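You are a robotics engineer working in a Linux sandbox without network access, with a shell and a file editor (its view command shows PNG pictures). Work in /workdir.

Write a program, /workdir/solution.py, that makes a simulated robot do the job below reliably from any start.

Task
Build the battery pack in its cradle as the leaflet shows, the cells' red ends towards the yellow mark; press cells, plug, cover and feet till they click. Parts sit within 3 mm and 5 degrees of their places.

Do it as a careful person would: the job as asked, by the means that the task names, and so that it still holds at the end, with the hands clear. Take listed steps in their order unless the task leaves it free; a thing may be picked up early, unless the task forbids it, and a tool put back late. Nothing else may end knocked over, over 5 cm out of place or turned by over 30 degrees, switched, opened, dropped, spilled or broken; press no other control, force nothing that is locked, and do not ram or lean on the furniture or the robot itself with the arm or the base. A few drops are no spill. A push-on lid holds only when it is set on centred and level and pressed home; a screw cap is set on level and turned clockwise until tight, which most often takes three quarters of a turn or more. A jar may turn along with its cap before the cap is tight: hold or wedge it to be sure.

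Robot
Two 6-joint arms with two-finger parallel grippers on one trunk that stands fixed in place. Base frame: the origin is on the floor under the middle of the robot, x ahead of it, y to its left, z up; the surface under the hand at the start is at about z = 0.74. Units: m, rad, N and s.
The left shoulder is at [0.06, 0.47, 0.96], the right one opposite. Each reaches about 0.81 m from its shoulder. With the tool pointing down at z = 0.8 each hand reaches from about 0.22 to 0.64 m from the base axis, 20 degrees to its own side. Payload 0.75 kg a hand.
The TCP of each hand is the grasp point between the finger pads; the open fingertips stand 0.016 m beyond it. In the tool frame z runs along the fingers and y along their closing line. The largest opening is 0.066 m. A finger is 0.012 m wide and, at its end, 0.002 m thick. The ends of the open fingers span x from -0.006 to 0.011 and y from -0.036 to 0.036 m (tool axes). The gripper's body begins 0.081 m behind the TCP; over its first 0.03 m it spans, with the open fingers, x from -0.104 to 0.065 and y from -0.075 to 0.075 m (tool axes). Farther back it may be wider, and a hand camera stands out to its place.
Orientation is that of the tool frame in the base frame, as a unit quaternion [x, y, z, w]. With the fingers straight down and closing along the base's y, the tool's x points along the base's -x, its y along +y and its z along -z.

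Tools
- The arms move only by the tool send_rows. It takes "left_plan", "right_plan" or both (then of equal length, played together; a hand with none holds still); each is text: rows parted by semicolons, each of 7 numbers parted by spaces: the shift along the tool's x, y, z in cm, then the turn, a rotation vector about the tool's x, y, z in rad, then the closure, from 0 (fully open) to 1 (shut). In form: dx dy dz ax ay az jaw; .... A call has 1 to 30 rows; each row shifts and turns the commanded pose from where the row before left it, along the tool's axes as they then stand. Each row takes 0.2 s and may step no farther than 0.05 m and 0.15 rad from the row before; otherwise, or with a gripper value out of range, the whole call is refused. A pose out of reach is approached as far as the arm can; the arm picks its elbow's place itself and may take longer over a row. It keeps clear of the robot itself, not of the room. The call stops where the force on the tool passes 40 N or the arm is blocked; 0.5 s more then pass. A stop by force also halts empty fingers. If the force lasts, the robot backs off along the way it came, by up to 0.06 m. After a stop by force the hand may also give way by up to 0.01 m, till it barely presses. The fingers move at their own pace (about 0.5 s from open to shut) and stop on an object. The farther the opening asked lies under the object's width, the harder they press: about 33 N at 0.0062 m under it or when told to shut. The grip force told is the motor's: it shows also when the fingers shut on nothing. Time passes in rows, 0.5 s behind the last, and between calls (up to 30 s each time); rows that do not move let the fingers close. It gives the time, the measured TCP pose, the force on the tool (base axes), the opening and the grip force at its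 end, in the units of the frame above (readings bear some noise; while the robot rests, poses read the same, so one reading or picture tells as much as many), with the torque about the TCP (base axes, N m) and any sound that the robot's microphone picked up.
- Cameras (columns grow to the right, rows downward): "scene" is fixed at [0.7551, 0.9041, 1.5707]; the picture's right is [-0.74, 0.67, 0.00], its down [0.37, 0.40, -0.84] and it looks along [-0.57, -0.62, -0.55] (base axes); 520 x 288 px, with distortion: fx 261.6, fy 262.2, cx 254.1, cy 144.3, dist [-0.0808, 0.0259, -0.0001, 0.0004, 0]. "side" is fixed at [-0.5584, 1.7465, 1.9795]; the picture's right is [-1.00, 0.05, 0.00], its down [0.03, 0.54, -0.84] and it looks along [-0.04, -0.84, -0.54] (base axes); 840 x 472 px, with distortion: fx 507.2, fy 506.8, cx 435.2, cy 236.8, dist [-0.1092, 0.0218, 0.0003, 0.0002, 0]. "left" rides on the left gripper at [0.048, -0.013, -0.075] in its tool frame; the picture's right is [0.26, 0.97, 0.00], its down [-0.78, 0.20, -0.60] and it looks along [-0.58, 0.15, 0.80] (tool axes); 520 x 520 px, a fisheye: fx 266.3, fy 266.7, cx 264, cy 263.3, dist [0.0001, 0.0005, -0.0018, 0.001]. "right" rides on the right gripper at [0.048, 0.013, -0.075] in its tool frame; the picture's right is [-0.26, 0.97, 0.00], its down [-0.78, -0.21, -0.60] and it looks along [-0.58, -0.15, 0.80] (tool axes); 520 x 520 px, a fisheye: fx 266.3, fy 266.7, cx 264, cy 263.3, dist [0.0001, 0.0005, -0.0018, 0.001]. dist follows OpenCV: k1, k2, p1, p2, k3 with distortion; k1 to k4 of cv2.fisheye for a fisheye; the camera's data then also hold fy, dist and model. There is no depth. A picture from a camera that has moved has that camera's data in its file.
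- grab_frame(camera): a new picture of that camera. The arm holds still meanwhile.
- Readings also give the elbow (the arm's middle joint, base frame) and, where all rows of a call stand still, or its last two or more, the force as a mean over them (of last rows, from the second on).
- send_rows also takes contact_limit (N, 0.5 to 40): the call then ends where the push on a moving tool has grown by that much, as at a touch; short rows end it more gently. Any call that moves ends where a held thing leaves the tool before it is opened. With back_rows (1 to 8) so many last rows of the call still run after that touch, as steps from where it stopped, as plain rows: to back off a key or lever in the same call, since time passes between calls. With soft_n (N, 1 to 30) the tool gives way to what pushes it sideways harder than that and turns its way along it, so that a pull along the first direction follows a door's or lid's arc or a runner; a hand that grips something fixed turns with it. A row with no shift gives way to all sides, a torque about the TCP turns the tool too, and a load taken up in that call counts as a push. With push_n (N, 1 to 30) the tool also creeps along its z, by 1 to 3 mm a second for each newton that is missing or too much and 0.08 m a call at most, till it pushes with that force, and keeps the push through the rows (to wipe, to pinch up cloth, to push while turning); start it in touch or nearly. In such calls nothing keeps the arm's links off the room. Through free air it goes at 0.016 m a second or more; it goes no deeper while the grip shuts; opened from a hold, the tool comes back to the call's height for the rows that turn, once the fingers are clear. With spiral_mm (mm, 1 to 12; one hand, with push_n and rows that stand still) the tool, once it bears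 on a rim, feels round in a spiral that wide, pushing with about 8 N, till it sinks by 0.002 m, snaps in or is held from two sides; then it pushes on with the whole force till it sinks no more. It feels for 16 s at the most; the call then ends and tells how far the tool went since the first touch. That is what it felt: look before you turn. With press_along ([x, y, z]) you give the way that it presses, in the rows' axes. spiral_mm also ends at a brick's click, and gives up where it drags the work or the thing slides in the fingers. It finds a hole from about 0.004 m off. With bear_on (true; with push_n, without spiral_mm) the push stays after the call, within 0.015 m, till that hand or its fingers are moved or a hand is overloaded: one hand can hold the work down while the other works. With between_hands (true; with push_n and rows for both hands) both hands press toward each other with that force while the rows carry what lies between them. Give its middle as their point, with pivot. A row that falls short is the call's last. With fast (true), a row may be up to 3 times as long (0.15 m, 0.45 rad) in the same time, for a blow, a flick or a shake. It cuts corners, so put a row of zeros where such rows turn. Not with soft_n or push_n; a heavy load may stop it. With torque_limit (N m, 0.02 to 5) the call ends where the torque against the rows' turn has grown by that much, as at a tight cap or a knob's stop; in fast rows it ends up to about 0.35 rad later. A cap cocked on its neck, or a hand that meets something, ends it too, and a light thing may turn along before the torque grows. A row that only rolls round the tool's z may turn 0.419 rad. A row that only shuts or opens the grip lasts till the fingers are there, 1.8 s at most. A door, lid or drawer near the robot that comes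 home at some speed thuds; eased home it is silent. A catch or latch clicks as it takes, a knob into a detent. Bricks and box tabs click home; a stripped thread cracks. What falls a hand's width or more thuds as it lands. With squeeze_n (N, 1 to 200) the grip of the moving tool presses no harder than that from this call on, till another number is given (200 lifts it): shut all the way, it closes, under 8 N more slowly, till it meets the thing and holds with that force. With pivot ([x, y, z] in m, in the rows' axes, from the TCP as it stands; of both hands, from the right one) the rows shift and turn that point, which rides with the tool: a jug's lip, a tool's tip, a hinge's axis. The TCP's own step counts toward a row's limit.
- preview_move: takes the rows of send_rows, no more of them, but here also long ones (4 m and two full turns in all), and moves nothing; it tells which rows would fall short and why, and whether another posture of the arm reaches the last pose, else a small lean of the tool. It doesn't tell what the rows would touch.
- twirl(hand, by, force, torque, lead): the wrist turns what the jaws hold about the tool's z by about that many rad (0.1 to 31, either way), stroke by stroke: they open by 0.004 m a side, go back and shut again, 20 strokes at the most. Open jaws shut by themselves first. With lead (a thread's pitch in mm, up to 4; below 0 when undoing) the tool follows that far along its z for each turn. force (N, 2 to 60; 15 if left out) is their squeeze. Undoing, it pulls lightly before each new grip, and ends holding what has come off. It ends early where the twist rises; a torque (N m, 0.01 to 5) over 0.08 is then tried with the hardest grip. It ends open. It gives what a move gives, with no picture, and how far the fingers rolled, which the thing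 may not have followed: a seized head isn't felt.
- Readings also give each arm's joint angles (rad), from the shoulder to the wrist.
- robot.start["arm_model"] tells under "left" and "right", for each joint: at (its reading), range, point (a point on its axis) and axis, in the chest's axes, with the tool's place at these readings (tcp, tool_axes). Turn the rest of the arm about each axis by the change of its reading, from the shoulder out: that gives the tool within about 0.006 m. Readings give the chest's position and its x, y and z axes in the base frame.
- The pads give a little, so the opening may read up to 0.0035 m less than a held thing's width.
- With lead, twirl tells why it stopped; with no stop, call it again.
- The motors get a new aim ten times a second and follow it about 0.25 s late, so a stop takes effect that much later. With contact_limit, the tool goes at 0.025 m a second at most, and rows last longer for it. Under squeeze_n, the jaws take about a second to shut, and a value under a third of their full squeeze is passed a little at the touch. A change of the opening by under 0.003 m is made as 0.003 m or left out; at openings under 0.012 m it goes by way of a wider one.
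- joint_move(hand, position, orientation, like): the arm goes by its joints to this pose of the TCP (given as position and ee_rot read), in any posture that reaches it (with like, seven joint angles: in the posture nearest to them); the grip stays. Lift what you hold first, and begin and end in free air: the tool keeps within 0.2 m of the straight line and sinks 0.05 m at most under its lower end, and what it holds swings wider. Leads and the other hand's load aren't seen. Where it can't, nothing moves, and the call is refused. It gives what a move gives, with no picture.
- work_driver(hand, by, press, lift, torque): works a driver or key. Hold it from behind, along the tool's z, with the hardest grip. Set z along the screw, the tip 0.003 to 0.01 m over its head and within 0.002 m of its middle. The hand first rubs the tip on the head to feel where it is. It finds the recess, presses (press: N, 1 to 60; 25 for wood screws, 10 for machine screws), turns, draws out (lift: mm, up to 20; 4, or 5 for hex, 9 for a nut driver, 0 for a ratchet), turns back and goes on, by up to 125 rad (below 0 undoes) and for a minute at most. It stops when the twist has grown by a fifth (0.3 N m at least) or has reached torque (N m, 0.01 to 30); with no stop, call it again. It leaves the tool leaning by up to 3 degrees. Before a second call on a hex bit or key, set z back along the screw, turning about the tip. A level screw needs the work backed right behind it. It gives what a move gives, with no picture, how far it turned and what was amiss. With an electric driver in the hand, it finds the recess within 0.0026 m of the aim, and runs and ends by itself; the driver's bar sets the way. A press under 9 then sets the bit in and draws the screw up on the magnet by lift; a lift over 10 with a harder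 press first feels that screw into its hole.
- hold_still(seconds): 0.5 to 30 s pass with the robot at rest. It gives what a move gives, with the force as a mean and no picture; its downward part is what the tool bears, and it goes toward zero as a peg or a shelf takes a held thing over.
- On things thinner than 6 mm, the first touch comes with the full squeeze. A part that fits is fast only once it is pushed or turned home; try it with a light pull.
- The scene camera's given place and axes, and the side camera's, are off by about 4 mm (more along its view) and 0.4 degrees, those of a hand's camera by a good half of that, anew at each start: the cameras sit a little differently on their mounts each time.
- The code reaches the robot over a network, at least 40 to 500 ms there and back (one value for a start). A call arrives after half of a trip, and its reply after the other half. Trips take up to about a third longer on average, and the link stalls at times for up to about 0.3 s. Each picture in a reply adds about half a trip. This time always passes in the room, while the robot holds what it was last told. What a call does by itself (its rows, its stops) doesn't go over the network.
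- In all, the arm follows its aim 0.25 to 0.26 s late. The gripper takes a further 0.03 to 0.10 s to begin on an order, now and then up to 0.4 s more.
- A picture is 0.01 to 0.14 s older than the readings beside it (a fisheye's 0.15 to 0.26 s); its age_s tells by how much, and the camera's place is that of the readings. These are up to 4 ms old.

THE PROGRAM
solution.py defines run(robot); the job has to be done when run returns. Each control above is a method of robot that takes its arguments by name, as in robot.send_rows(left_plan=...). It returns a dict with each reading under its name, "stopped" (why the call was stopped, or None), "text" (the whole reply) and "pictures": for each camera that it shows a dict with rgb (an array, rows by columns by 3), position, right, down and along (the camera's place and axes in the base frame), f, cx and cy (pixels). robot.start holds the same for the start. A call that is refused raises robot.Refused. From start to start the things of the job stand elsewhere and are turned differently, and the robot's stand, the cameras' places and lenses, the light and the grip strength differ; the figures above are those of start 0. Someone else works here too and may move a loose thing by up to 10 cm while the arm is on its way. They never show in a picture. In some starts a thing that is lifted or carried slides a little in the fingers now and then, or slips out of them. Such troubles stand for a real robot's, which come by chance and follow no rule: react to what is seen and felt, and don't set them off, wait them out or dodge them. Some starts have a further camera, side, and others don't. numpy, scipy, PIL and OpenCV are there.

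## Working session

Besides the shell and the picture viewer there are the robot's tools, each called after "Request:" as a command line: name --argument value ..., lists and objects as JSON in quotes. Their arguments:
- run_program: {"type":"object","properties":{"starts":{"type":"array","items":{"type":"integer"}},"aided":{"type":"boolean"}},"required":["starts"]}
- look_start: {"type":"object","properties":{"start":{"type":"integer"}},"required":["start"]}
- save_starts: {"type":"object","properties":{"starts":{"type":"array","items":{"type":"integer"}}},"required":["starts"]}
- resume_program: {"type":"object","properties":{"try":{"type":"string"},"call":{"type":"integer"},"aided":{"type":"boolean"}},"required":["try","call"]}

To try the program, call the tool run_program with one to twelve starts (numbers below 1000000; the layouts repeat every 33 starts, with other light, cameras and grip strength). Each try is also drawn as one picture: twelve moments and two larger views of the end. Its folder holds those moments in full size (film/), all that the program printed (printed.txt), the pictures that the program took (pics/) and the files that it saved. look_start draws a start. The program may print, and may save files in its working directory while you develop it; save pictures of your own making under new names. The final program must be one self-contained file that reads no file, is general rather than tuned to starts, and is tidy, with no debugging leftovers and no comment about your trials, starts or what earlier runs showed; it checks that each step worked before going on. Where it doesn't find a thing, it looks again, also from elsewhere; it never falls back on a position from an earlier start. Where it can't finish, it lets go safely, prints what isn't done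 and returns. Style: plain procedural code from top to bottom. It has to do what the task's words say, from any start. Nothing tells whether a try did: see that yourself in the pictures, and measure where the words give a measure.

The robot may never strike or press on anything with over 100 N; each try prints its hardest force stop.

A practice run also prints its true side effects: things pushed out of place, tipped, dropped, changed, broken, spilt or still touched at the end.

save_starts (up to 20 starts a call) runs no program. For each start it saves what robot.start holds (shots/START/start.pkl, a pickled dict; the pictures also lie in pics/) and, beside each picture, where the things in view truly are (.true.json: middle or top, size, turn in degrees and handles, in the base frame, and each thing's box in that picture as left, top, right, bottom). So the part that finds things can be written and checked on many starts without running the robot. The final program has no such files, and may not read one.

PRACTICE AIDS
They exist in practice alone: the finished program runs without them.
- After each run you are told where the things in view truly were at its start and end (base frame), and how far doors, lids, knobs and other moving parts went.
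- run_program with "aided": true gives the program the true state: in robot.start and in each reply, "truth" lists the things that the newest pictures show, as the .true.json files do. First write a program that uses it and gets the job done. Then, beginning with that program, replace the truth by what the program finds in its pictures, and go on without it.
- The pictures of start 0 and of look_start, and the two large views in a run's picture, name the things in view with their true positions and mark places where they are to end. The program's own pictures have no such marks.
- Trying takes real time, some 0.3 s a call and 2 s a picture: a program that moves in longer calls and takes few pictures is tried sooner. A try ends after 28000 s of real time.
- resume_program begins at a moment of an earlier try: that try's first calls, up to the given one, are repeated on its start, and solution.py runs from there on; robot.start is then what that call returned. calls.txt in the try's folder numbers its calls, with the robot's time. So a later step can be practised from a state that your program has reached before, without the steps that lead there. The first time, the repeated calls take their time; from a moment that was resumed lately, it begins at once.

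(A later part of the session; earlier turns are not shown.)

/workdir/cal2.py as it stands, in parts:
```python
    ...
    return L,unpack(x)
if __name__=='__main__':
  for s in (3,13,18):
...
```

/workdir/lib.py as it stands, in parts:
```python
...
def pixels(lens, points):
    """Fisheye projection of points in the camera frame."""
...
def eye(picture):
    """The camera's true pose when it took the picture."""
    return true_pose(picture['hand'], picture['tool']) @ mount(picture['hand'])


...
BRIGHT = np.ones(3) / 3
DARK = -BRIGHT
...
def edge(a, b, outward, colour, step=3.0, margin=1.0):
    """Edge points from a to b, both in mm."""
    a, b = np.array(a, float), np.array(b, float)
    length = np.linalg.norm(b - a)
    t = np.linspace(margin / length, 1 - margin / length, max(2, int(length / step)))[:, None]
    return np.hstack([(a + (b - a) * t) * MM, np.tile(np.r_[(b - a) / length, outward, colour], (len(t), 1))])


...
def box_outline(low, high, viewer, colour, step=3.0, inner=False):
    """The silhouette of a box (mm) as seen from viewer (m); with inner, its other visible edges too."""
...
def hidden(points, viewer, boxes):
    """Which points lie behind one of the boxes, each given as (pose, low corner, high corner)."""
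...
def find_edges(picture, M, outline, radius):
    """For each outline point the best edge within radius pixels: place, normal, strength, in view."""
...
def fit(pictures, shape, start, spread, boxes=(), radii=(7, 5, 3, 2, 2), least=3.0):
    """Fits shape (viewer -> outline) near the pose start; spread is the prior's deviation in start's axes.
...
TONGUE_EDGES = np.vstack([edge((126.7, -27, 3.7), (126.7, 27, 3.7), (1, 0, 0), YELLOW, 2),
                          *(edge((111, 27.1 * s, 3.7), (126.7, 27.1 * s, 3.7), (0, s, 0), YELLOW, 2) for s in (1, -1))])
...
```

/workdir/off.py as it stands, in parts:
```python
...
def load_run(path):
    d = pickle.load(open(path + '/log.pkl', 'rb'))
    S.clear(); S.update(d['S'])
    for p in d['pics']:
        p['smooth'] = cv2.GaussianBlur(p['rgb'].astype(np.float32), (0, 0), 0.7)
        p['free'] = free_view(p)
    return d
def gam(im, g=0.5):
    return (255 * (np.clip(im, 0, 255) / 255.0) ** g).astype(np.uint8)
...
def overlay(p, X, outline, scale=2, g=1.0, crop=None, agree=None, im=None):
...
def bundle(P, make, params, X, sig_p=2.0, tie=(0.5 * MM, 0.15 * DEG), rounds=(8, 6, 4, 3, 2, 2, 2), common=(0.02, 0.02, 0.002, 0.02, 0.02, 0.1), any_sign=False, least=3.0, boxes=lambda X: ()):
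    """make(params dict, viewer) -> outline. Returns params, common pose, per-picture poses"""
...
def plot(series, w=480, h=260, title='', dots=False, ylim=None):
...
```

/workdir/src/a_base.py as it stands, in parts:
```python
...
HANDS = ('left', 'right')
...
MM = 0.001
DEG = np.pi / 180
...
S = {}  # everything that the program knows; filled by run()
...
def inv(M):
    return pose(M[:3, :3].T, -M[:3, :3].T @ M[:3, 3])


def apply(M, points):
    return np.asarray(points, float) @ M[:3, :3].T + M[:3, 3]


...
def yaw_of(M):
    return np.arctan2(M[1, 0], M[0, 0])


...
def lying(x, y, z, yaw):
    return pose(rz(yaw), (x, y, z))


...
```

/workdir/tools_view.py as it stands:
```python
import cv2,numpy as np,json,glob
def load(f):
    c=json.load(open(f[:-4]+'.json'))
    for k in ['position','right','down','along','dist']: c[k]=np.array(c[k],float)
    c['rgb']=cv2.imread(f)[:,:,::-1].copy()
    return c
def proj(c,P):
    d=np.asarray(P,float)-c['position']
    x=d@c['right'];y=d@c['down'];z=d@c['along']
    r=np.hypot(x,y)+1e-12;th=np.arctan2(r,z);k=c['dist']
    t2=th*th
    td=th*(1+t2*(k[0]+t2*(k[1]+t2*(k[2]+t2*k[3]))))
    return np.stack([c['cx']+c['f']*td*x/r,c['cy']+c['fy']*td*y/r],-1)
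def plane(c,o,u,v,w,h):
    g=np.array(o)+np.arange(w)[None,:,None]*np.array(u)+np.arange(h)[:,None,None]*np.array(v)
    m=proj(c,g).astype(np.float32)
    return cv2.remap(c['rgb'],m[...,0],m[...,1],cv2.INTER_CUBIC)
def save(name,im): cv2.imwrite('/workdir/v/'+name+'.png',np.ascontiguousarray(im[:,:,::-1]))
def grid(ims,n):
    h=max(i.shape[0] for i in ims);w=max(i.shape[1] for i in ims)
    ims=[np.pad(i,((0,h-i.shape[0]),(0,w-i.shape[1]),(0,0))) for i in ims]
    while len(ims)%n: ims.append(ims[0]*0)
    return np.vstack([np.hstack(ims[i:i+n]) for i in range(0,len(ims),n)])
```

```bash
cd /workdir && head -120 runs/014_start0/printed.txt | cut -c1-190
```

```text
[65|12] SURVEY {'holder': 1, 'shell': 1, 'cover': 1, 'cell': 6, 'board': 1, 'plug': 1, 'foot': 2}
[65|12] PLAN cell right spot cost 1.3 lean 5 0 from [ 429.7 -144.5  752.1] to [ 550. -350.  749.]
[87|13]  track True [-0.9 -0.2  0.2  0.  -0.4 -0.1] 85 1.00
[90|14]  track True [ 0.1 -0.   0.7  0.  -0.9 -0.1] 77 0.91
[92|14]  settle [ 0.2 -0.   0.1] [ 0.3 -0.  -0.1]
[98|15]  grip True [ 1.4  0.2 -2.1 -0.   1.7  0.1] 49 0.92 w 16.8
[104|16]  grip True [ 0.5 -0.   1.3  0.  -1.4 -0.1] 49 0.92 w 16.8
[106|16]  settle [-0.9 -0.3  0.2] [0.1 0.4 0.2]
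[116|17]  track True [ 0.9 -0.8  0.4  0.  -0.6  0. ] 84 0.99
[116|17] PLAN cell right spot cost 1.5 lean 1 0 from [ 566.5 -184.1  749.2] to [ 490. -270.  749.]
[132|18]  track True [-0.8 -0.8  0.6 -0.   1.4 -0.2] 75 0.88
[134|19]  track True [ 0.4 -0.2  0.2 -0.   1.8 -0.4] 77 0.91
[141|19]  settle [0.9 0.8 2.7] [ 0.4 -0.1 -0.2]
[147|20]  grip True [ 1.7 -0.2 -0.4  0.   1.4 -0.2] 46 0.88 w 16.8
[151|21]  grip True [ 0.2 -0.1 -0.4 -0.  -0.6 -0.1] 46 0.88 w 16.8
[155|21]  settle [-0.6 -0.2 -0.3] [ 0.  -0.  -0.1]
[164|22]  track True [-2.8 -1.2  0.4  0.   0.9  0.2] 74 0.87
[164|22] PLAN cell right spot cost 2.1 lean 12 11 from [541.2 -54.6 753.4] to [ 490. -330.  749.]
[173|23]  track True [ 0.7  1.2  1.  -0.  -0.3 -0. ] 85 1.00
[176|24]  track True [-0.  -0.3  0.3 -0.  -1.1 -0.4] 84 0.99
[179|24]  settle [-0.8 -0.4 -0.1] [-0.1 -0.1  0.3]
[186|25]  grip True [-2.  -0.  -2.  -0.   0.2 -1.2] 55 0.96 w 17.0
[199|26]  grip True [ 0.1  0.   0.2 -0.  -1.1  0.1] 55 0.96 w 17.0
[202|26]  settle [-0.3 -0.1 -0.4] [ 0.1 -0.  -0.3]
[211|27]  track True [ 1.7 -4.6  0.4 -0.  -0.8  0.7] 85 1.00
[211|27] PLAN shell left seat0 cost 2.7 lean 36 36 from [386.3 115.4 738.9] to [491.5 -83.5 745.3]
[222|28]  track True [ 3.6 -0.5  0.9  0.1  0.2  0. ] 159 0.89
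[224|29]  track True [ 4.9 -0.1 -0.2  0.1 -0.1 -0. ] 170 0.89
[228|29]  settle [ 0.2  0.  -0.5] [0.  0.1 0.1]
[234|30]  grip True [ 0.   0.5  0.7  0.2 -0.3  0.3] 105 0.63 w 57.1
[239|31]  grip True [ 0.9  0.1 -0.3  0.   0.1  0.1] 109 0.63 w 57.1
[239|31]  station [0. 0. 0. 0. 0. 0.] [(0, 0.0)]
[246|31]  settle [-0.7  0.2 -1.9] [ 0.2  0.1 -0.1]
[246|32]  grip True [ 2.1 -0.  -0.6  0.   0.8 -0. ] 110 0.61 w 57.1
[246|32]  station [-0.  -0.8  0.3 -0.  -0.1 -0.2] [(39, 0.83)]
[252|32]  settle [ 0.2  1.5 -0.5] [0.2 0.1 0.2]
[255|32] push 4 [-4.3  1.  -3.8 -0.3 -0.6  0.3] [3.5, -4.1, 3.4] 0 None
[261|33]  station [ 3.  -0.4  0.8 -0.   0.   0.1] [(146, 0.91), (104, 0.58)]
[261|33] PLAN cell right seat1 cost 0.0 lean 0 6 from [ 550.8 -349.1  749.4] to [504.7 -86.3 758.3]
[274|34]  track True [ 0.6 -0.2 -0.3  0.   1.1 -0. ] 78 0.92
[277|35]  track True [ 0.1 -0.4  0.3  0.   1.1 -0. ] 78 0.92
[280|35]  settle [ 0.2 -0.1 -0.9] [-0.  -0.2 -0. ]
[287|36]  grip True [-0.1 -0.2 -0.7 -0.   0.5 -0.4] 47 0.89 w 16.8
[294|37]  grip True [-0.5  0.1  1.2 -0.   1.3 -0.3] 48 0.89 w 16.8
[294|37]  station [-1.8  0.4 -0.5  0.   0.2  0.4] [(87, 0.97), (43, 0.46)]
[301|37]  settle [0.5 1.4 0.4] [ 0.1 -0.1  0.4]
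[301|38]  grip True [-0.1  0.1  0.2  0.   0.3  0.1] 47 0.89 w 16.8
[301|38]  station [-0.9 -0.1  0.2 -0.  -0.   0.1] [(72, 0.86), (41, 0.49)]
[308|38]  settle [0.3 1.1 1.2] [-0.  -0.2  0.2]
[312|38] push 4 [  1.8   3.4 -11.4  -0.4   0.8   0.4] [7.6, 7.6, 16.5] 0 None
[313|38] push 10 [  1.9   3.4 -11.5  -0.3   0.8   0.4] [-5.5, -4.0, 18.8] 0 None
[315|38] push 16 [ 1.7  2.7 -8.  -0.5  1.2  0.6] [12.4, 11.7, 21.2] 0 None
[317|38] push 22 [ 1.1  2.1 -4.  -0.6  1.4  1. ] [9.9, 8.1, 26.1] 0 None
[324|39]  station [ 0.   1.2 -0.1  0.  -0.  -0.2] [(149, 0.99), (101, 0.6)]
[324|39] PLAN cell right seat1 cost 0.2 lean 0 6 from [ 305.4 -253.5  746. ] to [ 507.4 -153.5  757.8]
[329|40]  track True [-0.2 -0.5  1.8 -0.   0.6  0.1] 84 0.99
[332|41]  track True [-0.1  0.1  0.8 -0.   0.4 -0. ] 84 0.99
[334|41]  settle [0.  0.  0.1] [ 0.1 -0.1 -0.3]
[340|42]  grip True [-0.8 -0.2  0.5 -0.   1.1  0.3] 58 0.98 w 16.8
[346|43]  grip True [-0.   0.1  0.9 -0.   2.5 -0.5] 53 0.91 w 16.8
[346|43]  station [-0.6 -0.7 -0.4 -0.  -0.1 -0.2] [(60, 1.0), (36, 0.55)]
[352|43]  settle [0.5 0.3 0.4] [0.1 0.1 0. ]
[352|44]  grip True [ 0.2 -0.1 -0.1 -0.   0.7 -0.3] 53 0.91 w 16.8
[352|44]  station [ 0.2  0.1  0.1  0.  -0.  -0.1] [(67, 1.0), (33, 0.54)]
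[356|44]  settle [0.2 0.1 0.1] [-0.  -0.3  0.1]
[359|44] push 4 [  0.4   2.9 -11.6  -0.4   0.1  -0.2] [-0.3, 0.7, 11.1] 0 None
[361|44] push 10 [  0.8   2.4 -10.2  -0.3   0.   -0.9] [-3.7, -2.9, 15.0] 0 None
[363|44] push 16 [ 0.7  2.3 -9.9 -0.4  0.1 -1.2] [-5.8, -5.2, 20.7] 0 None
[365|44] push 22 [ 0.4  2.2 -9.1 -0.3  0.  -1.2] [7.7, 5.2, 25.4] 0 None
[371|45]  station [-0.   0.1  0.3  0.   0.1  0.2] [(112, 1.0), (71, 0.58)]
[371|45] PLAN cell right seat0 cost 0.6 lean 5 21 from [ 494.8 -330.8  749.4] to [504.3 -13.1 757.9]
[375|46]  track True [ 0.3  0.   0.6  0.  -1.  -0.1] 76 0.89
[378|47]  track True [ 0.7 -0.2  0.7  0.  -0.9 -0.1] 76 0.89
[381|47]  settle [-0.7  0.2 -0.2] [-0.1 -0.  -0.1]
[388|48]  grip True [-0.6  0.2  1.6  0.   1.5  0. ] 49 0.89 w 16.8
[398|49]  grip True [-0.  -0.1 -0.3  0.   0.   0. ] 41 0.75 w 16.8
[398|49]  station [0.  0.5 0.4 0.  0.  0. ] [(35, 1.0), (6, 0.14)]
[404|49]  settle [5.1 2.  9.9] [ 0.6 -1.1  0.3]
[404|50]  grip True [-0.2  0.1  0.1 -0.  -1.9  0.3] 40 0.73 w 16.8
[404|50]  station [ 0.   0.1  0.1  0.   0.  -0. ] [(33, 1.0), (12, 0.3)]
[411|50]  settle [ 2.1  3.6 11. ] [ 0.9 -0.8  0.2]
[415|50] push 4 [ -8.5 -12.6 -20.2   1.5  -1.7   0.4] [7.6, 10.2, 28.1] 0 None
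[417|50] push 10 [ -8.9 -12.5 -20.3   1.5  -1.7   0.4] [0.3, -0.7, 33.4] 0 None
[419|50] push 16 [ -8.9 -12.5 -20.3   1.5  -1.7   0.4] [2.5, 1.6, 39.5] 0 None
[420|50]   STOP stopped in row 4 (right hand): the force on the tool passed its limit at 43 N (the readings are from after the stop); the commanded pose is now the me
[420|50] push 22 [ -9.7 -12.6 -20.3   1.7  -1.8   0.4] [9.5, 13.3, 1.5] 0 stopped in row 4 (right hand): the force on the tool passed its limit at 43 N (the readings are from after the stop)
[427|51]  station [-0.7 -0.4 -0.3 -0.   0.1 -0. ] [(61, 0.85), (17, 0.22)]
[427|51] PLAN cell right seat1 cost 1.5 lean 5 5 from [ 493.  -270.3  749.4] to [477.2 -82.9 758.2]
[433|52]  track True [-0.   0.1  0.5  0.   0.8 -0.1] 76 0.89
[436|53]  track True [ 0.  -0.2  0.1 -0.   0.9 -0.2] 76 0.89
[443|53]  settle [-1.4 -0.5 -5.1] [-0.1  0.5 -0.1]
[449|54]  grip True [-0.3 -0.1  1.  -0.  -1.3  0. ] 43 0.86 w 16.8
[459|55]  grip True [-1.   0.4  1.1  0.   1.4 -0.1] 44 0.86 w 16.8
[459|55]  station [ 1.3 -0.  -0.2 -0.   0.  -0. ] [(86, 0.99), (18, 0.23)]
[465|55]  settle [-0.   0.9  0.2] [ 0.1 -0.2 -0.5]
[465|56]  grip True [ 0.   0.   0.5  0.   1.6 -0.4] 43 0.86 w 16.8
[465|56]  station [ 0.5 -0.1 -0.3  0.  -0.  -0. ] [(78, 0.96), (26, 0.33)]
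[468|56]  settle [-0.1 -0.4 -0.5] [0.1 0.2 0.1]
[471|56] push 4 [  0.1   2.9 -10.2  -0.7   0.3   0. ] [-17.8, -15.8, 9.9] 0 None
[473|56] push 10 [ 0.   3.  -9.9 -0.8  0.2  0. ] [0.7, 1.2, 17.7] 0 None
[475|56] push 16 [ 0.2  2.8 -9.8 -0.9 -0.  -0. ] [-13.5, -13.8, 20.4] 0 None
[476|56] push 22 [ 0.1  2.9 -9.7 -1.1 -0.1 -0. ] [10.2, 10.3, 32.3] 0 None
[483|57]  station [ 0.3  0.2  0.1  0.  -0.   0.1] [(141, 0.95), (6, 0.04)]
[483|57] PLAN cell right seat1 cost 1.9 lean 13 6 from [ 565.4 -118.8  748.5] to [ 478.6 -155.   757.8]
[490|58]  track True [-1.1  0.1  0.6 -0.  -0.8 -0.5] 80 0.94
[493|59]  track True [ 0.4  0.2  0.5 -0.  -0.4 -0. ] 82 0.96
[495|59]  settle [-0.3  0.4  0.1] [-0.1 -0.   0.2]
[502|60]  grip True [ 0.   0.   0.1 -0.   0.4  0.4] 47 0.98 w 16.8
[505|61]  grip True [-0.   0.1  0.2  0.   0.6 -0.1] 40 0.85 w 16.8
[505|61]  station [-2.2  0.  -0.2  0.  -0.  -0.1] [(97, 0.94), (2, 0.02)]
[512|61]  settle [1.  0.9 0.7] [ 0.2 -0.3 -0.3]
[512|62]  grip True [-0.   0.1 -0.3  0.  -0.4 -0.2] 45 0.94 w 16.8
[512|62]  station [ 0.1 -0.   0.2 -0.   0.1 -0. ] [(89, 0.9), (2, 0.02)]
[517|62]  settle [ 0.2 -0.3 -0.4] [0.1 0.  0. ]
[520|62] push 4 [-0.2 -0.5 -4.5  0.2 -0.2  0.2] [3.1, 1.2, 7.4] 0 None
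[522|62] push 10 [ 1.2  0.7 -0.5  0.1  0.   0.1] [4.7, 2.1, 15.3] 0 None
[524|62] push 16 [ 1.2  0.6 -0.4  0.1  0.   0.1] [7.0, 3.5, 22.0] 0 None
[526|62] push 22 [ 1.8  0.9  2.4  0.4 -0.1  0.1] [8.2, 5.2, 24.0] 0 None
[532|63]  station [-0.2 -0.1  0.1 -0.   0.1  0. ] [(158, 0.84), (9, 0.04)]
[532|63] PLAN cell right seat0 cost 3.9 lean 22 18 from [409.9 -17.9 748.8] to [476.  -12.8 758.4]
```

View /workdir/runs/014_start0/film.png

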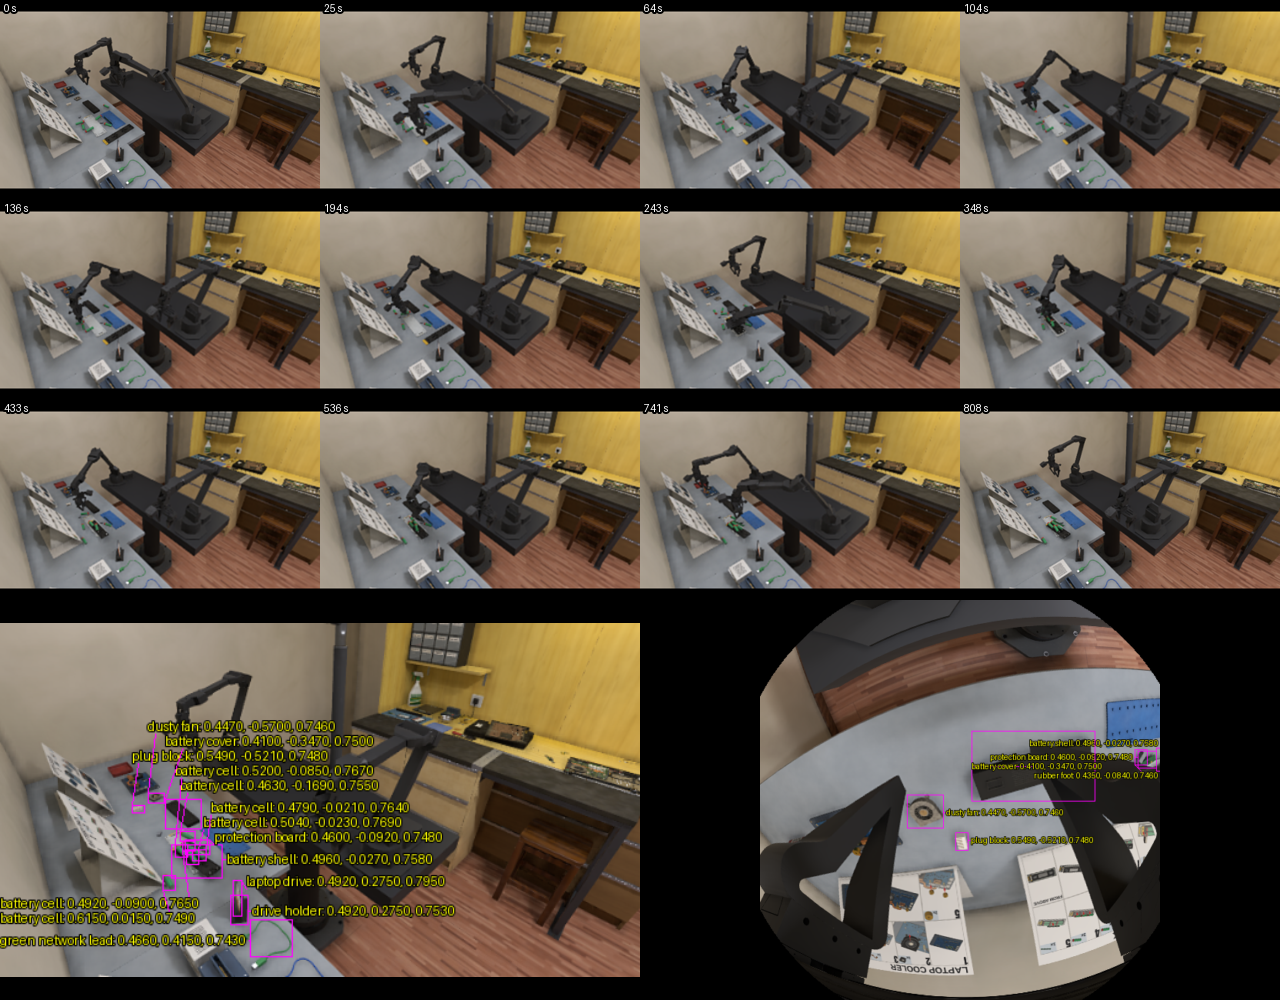

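```bash
cd /workdir && cat > show.py <<'EOF'
"""./py show.py run idx[,idx..] [scale] [cols] : pictures with the fits drawn"""
from off import *
import sys
def pic_with_fits(d, i, scale=1.0, g=0.7, fits=True):
    p = d['pics'][i]
    im = cv2.resize(gam(p['rgb'], g), None, fx=scale, fy=scale, interpolation=cv2.INTER_CUBIC)
    for f in d['fits'] if fits else ():
        if f['pics'] == [i] and hasattr(lib, f['shape']):
            X = f['pose']; cam = eye(p); o = getattr(lib, f['shape'])(apply(inv(X), cam[:3, 3]))
            o = o[~hidden(apply(X, o[:, :3]), cam[:3, 3], f['boxes'])]
            if len(o) < 2: continue
            found, normal, st, free = find_edges(p, inv(cam) @ X, o, 2)
            miss = ((pixels(p, apply(inv(cam) @ X, o[:, :3])) - found) * normal).sum(1)
            im = overlay(p, X, o[free], scale, im=im, agree=((st > 3) & (abs(miss) < 1))[free])
    cv2.putText(im, str(i), (5, 20), 0, 0.7, (255, 255, 0), 2)
    return im
if __name__ == '__main__':
    d = load_run(sys.argv[1]); sc = float(sys.argv[3]) if len(sys.argv) > 3 else 1.0
    ims = [pic_with_fits(d, abs(int(i)), sc, fits=not i.startswith('-'))[:int(430 * sc)] for i in sys.argv[2].split(',')]
    save('a', grid(ims, int(sys.argv[4]) if len(sys.argv) > 4 else 3))
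EOF
./py show.py runs/014_start0 28,29,31,32,33,38 1.0 3; ./py - <<'EOF'
from off import *
d=load_run('runs/014_start0')
for i in (27,28,30,32,33,39,45,51):
    print(i,[(t['name'][8:],t['centre'],t['yaw'],t['tilt']) for t in d['pics'][i]['truth'] if 'shell' in t['name'] or ('cell' in t['name'] and i>32 and t['centre'][2]>0.752)])
print(S['cradle'][:3,3],yaw_of(S['cradle'])/DEG)
EOF
```

```text
27 [('shell', [0.398, 0.11, 0.747], 3.0, 0)]
28 [('shell', [0.398, 0.11, 0.747], 3.0, 0)]
30 [('shell', [0.399, 0.108, 0.777], 4.0, 0)]
32 [('shell', [0.491, -0.09, 0.763], -90.0, 1)]
33 [('shell', [0.492, -0.09, 0.757], -90.0, 1)]
39 [('shell', [0.493, -0.089, 0.757], -90.0, 1), ('cell', [0.508, -0.089, 0.768], -91.0, 90)]
45 [('shell', [0.492, -0.093, 0.757], -90.0, 1), ('cell', [0.503, -0.093, 0.767], -106.0, 70), ('cell', [0.507, -0.158, 0.766], -90.0, 11)]
51 [('shell', [0.491, -0.035, 0.758], -89.0, 2), ('cell', [0.496, -0.033, 0.768], -108.0, 46), ('cell', [0.508, -0.1, 0.766], -87.0, 9)]
[ 0.49 -0.09  0.75] -89.11625018684087
```

View /workdir/v/a.png

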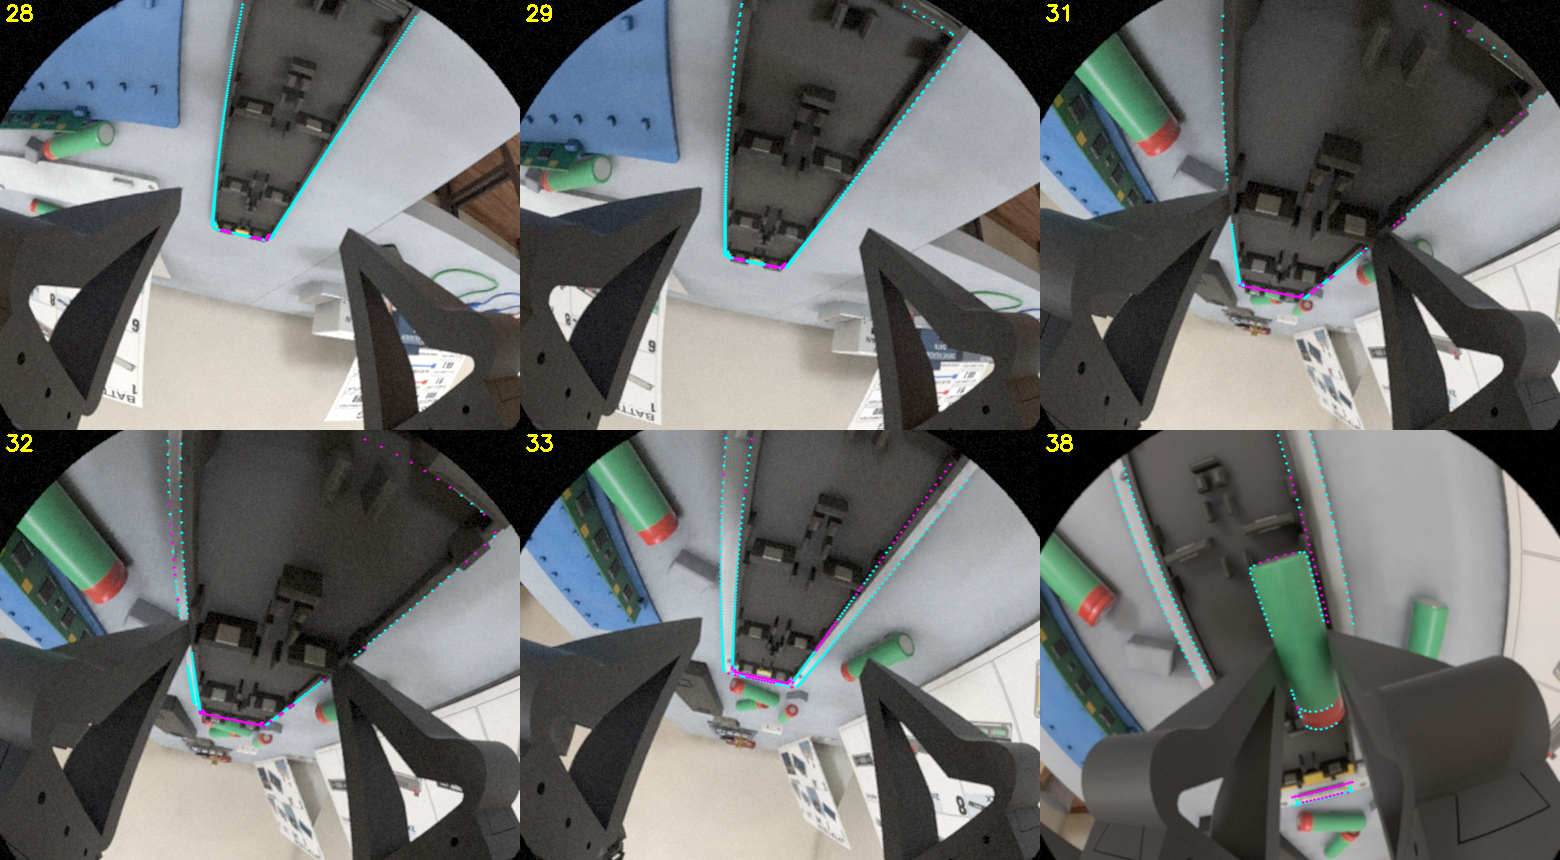

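```bash
cd /workdir && ./py - <<'EOF'
from off import *
d=load_run('runs/014_start0')
P=d['pics']
def crop(i,x0,y0,w,h,s,g=0.6,gain=1.0): return cv2.resize(gam(P[i]['rgb'][y0:y0+h,x0:x0+w]*gain,g),None,fx=s,fy=s,interpolation=cv2.INTER_CUBIC)
a=crop(31,170,0,260,260,3,0.8,2.2); b=crop(38,60,0,260,260,3,0.8,1.8)
d=load_run('runs/011_start0'); P=d['pics']
print([(i,p.get('tag')) for i,p in enumerate(P)])
save('a',np.hstack([a,b]))
EOF
```

```text
[(0, None), (1, None), (2, None), (3, None), (4, None), (5, None), (6, None), (7, None), (8, None), (9, None), (10, None), (11, None), (12, None), (13, 'shell'), (14, 'shell'), (15, 'shell'), (16, 'shell'), (17, 'shell'), (18, 'shell'), (19, 'shell'), (20, 'shell'), (21, 'shell'), (22, 'shell'), (23, 'shell'), (24, 'shell'), (25, 'shell'), (26, 'shell'), (27, 'shell'), (28, 'shell'), (29, 'shell'), (30, 'cover'), (31, 'cover'), (32, 'cover'), (33, 'cover'), (34, 'cover'), (35, 'cover'), (36, 'cover'), (37, 'cover'), (38, 'plug'), (39, 'plug'), (40, 'plug'), (41, 'plug'), (42, 'foot'), (43, 'foot'), (44, 'board'), (45, 'board'), (46, 'board'), (47, 'board'), (48, 'cradle'), (49, 'cradle'), (50, 'cradle')]
```

View /workdir/v/a.png

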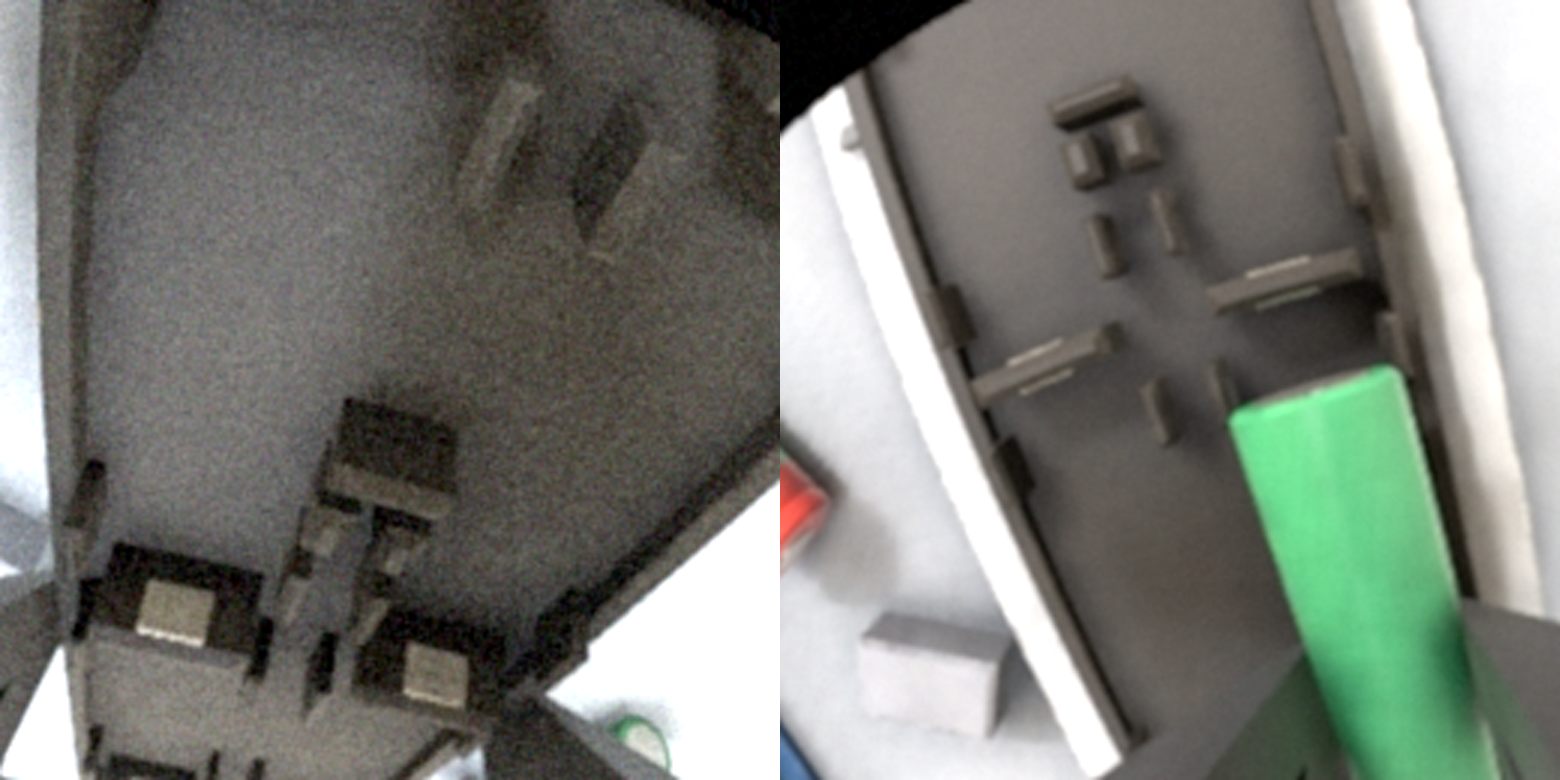

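```bash
cd /workdir && ./py - <<'EOF'
from off import *
d=load_run('runs/011_start0')
P=[p for p in d['pics'] if p.get('tag')=='shell']
def make(q,viewer):
    body = box_outline((-q['L'], -q['W'], 0), (q['L'], q['W'], q['H']), viewer, DARK)
    out=[body[body[:, 0] < (q['L']-0.5)*MM], TONGUE_EDGES+np.r_[q['t']*MM,np.zeros(11)]]
    for bay in (-70,0,70):
        for s in (1,-1):
            x=bay*q['p']/70+s*q['c']
            if (viewer[0]/MM-x)*-s>0.3*viewer[2]/MM:
                for y in (q['y'],-q['y']):
                    w=q['w']
                    out+=[edge((x,y-w,q['z0']),(x,y+w,q['z0']),(0,0,-1),BRIGHT,1.7),edge((x,y-w,q['z1']),(x,y+w,q['z1']),(0,0,1),BRIGHT,1.7),
                          edge((x,y-w,q['z0']),(x,y-w,q['z1']),(0,-1,0),BRIGHT,1.7),edge((x,y+w,q['z0']),(x,y+w,q['z1']),(0,1,0),BRIGHT,1.7)]
    return np.vstack(out)
div=lambda X:[(X,np.array([x-1.5,y0,0])*MM,np.array([x+1.5,y0+18,15])*MM) for x in (-105,-35,35,105) for y0 in (-24,6)]
X=lying(0.3875,0.116,0.74,3*DEG)
r=fit(P,shell_shape,X,[0.01,0.01,0.002,0.01,0.01,0.05],radii=(12,9,7,5,3,2)); X=r['pose']; print(X[:3,3],r['share'])
q,X,Xs=bundle(P,make,dict(L=110,W=28.8,H=7.5,t=0,p=70,c=33,y=14.25,w=4,z0=7,z1=14),X,boxes=div,least=2)
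ims=[]
for i in (1,5,9,13):
    v=apply(inv(Xs[i]),eye(P[i])[:3,3]); o=make(q,v); o=o[~hidden(apply(Xs[i],o[:,:3]),eye(P[i])[:3,3],div(Xs[i]))]
    ims.append(overlay(P[i],Xs[i],o,1.5,0.55)[:520])
C=[p for p in d['pics'] if p.get('tag')=='cradle']
save('a',grid(ims,2)); save('b',grid([cv2.resize(p['rgb'],None,fx=1.5,fy=1.5,interpolation=cv2.INTER_CUBIC)[:520] for p in C],2))
EOF
```

```text
[0.39 0.12 0.74] 0.9265332896031486
{'L': '109.70±0.17', 'W': '28.90±0.05', 'H': '6.88±0.20', 't': '-0.02±0.17', 'p': '69.76±0.11', 'c': '33.06±0.09', 'y': '14.47±0.03', 'w': '3.64±0.03', 'z0': '7.40±0.19', 'z1': '14.94±0.19'} rms 0.23 4189 pose [386.11 114.98 739.67] [ 0.11 -0.21  4.3 ]
scatter [0.46 0.32 0.13 0.01 0.06 0.04]
```

View /workdir/v/a.png

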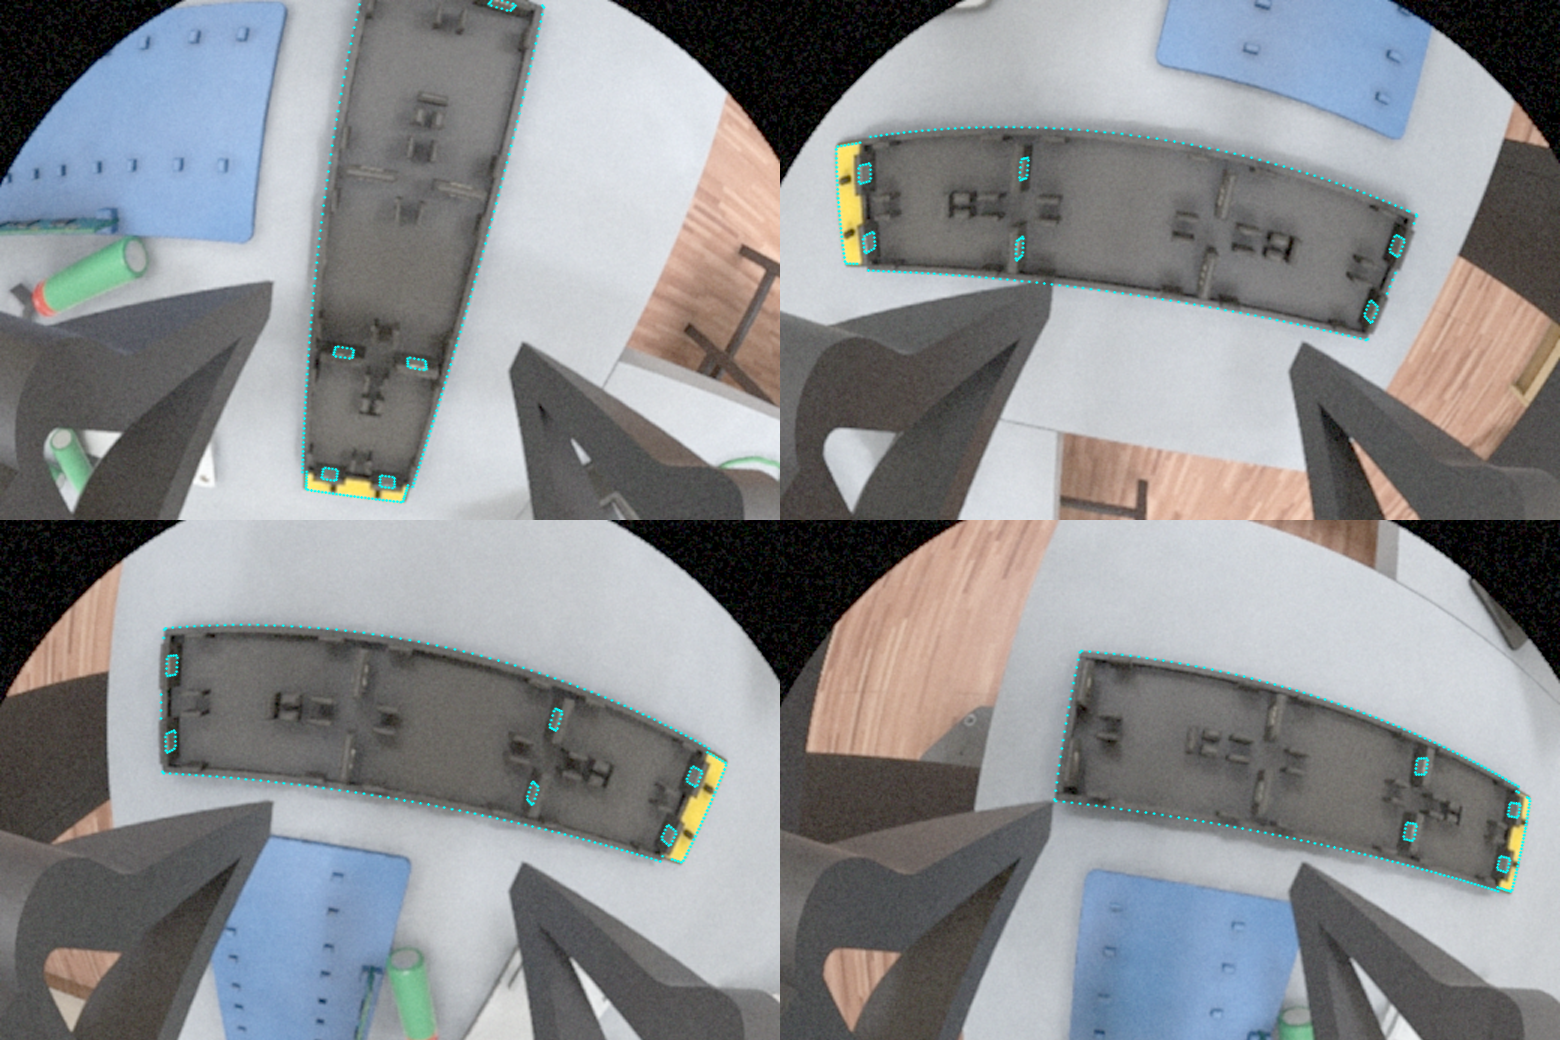

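View /workdir/v/b.png

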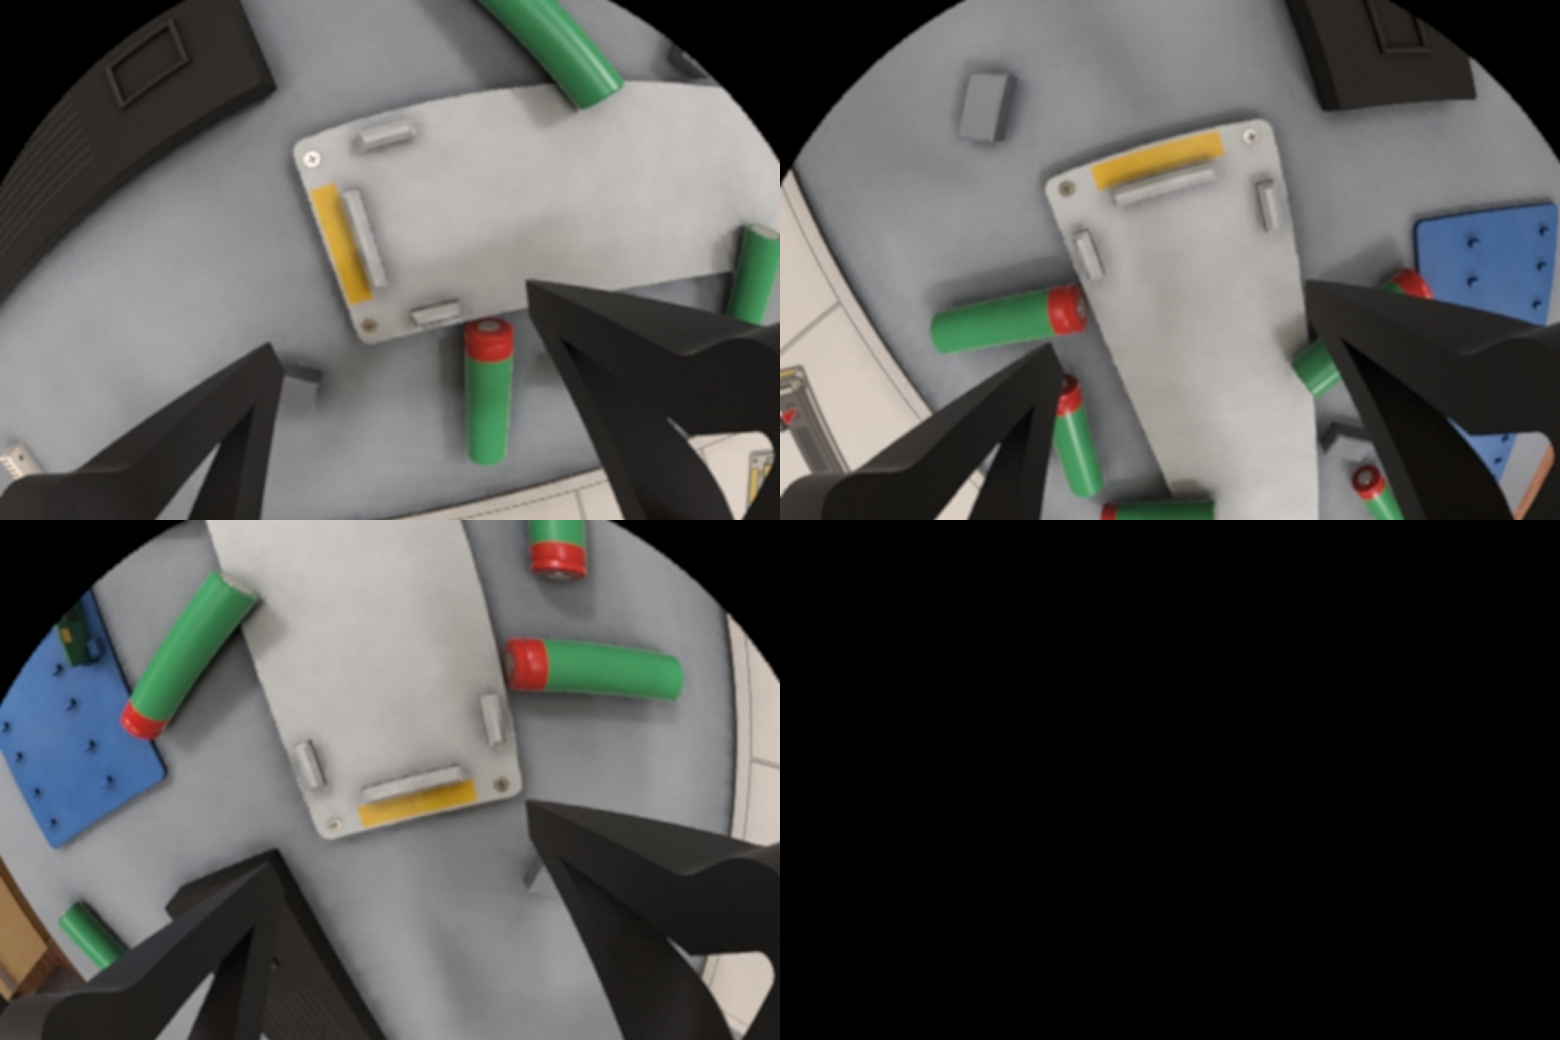

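```bash
cd /workdir && ./py - <<'EOF'
from off import *
d=pickle.load(open('runs/012_start0/log.pkl','rb')); print(d.keys())
for r in ('012_start1','013_start0','008_start0','008_start1','007_start0'):
    try: print(r,pickle.load(open(f'runs/{r}/log.pkl','rb')).keys())
    except Exception as e: print(r,e)
D=[x for x in d['data'] if x['phase']==0]
ims=[]
for j in range(6):
    ser=[]
    for h in HANDS:
        c=np.array([x[h][0][j] for x in D]); q=np.array([x[h][1][j] for x in D])
        ser.append(((c-c[0])*1e3,(q-c[0])*1e3))
    ims.append(plot(ser,500,330,f'j{j}'))
save('a',grid(ims,3))
EOF
```

```text
dict_keys(['pics', 'S', 'data'])
012_start1 dict_keys(['pics', 'S', 'data'])
013_start0 dict_keys(['pics', 'moves', 'S', 'data', 'errs'])
008_start0 'list' object has no attribute 'keys'
008_start1 'list' object has no attribute 'keys'
007_start0 [Errno 2] No such file or directory: 'runs/007_start0/log.pkl'
```

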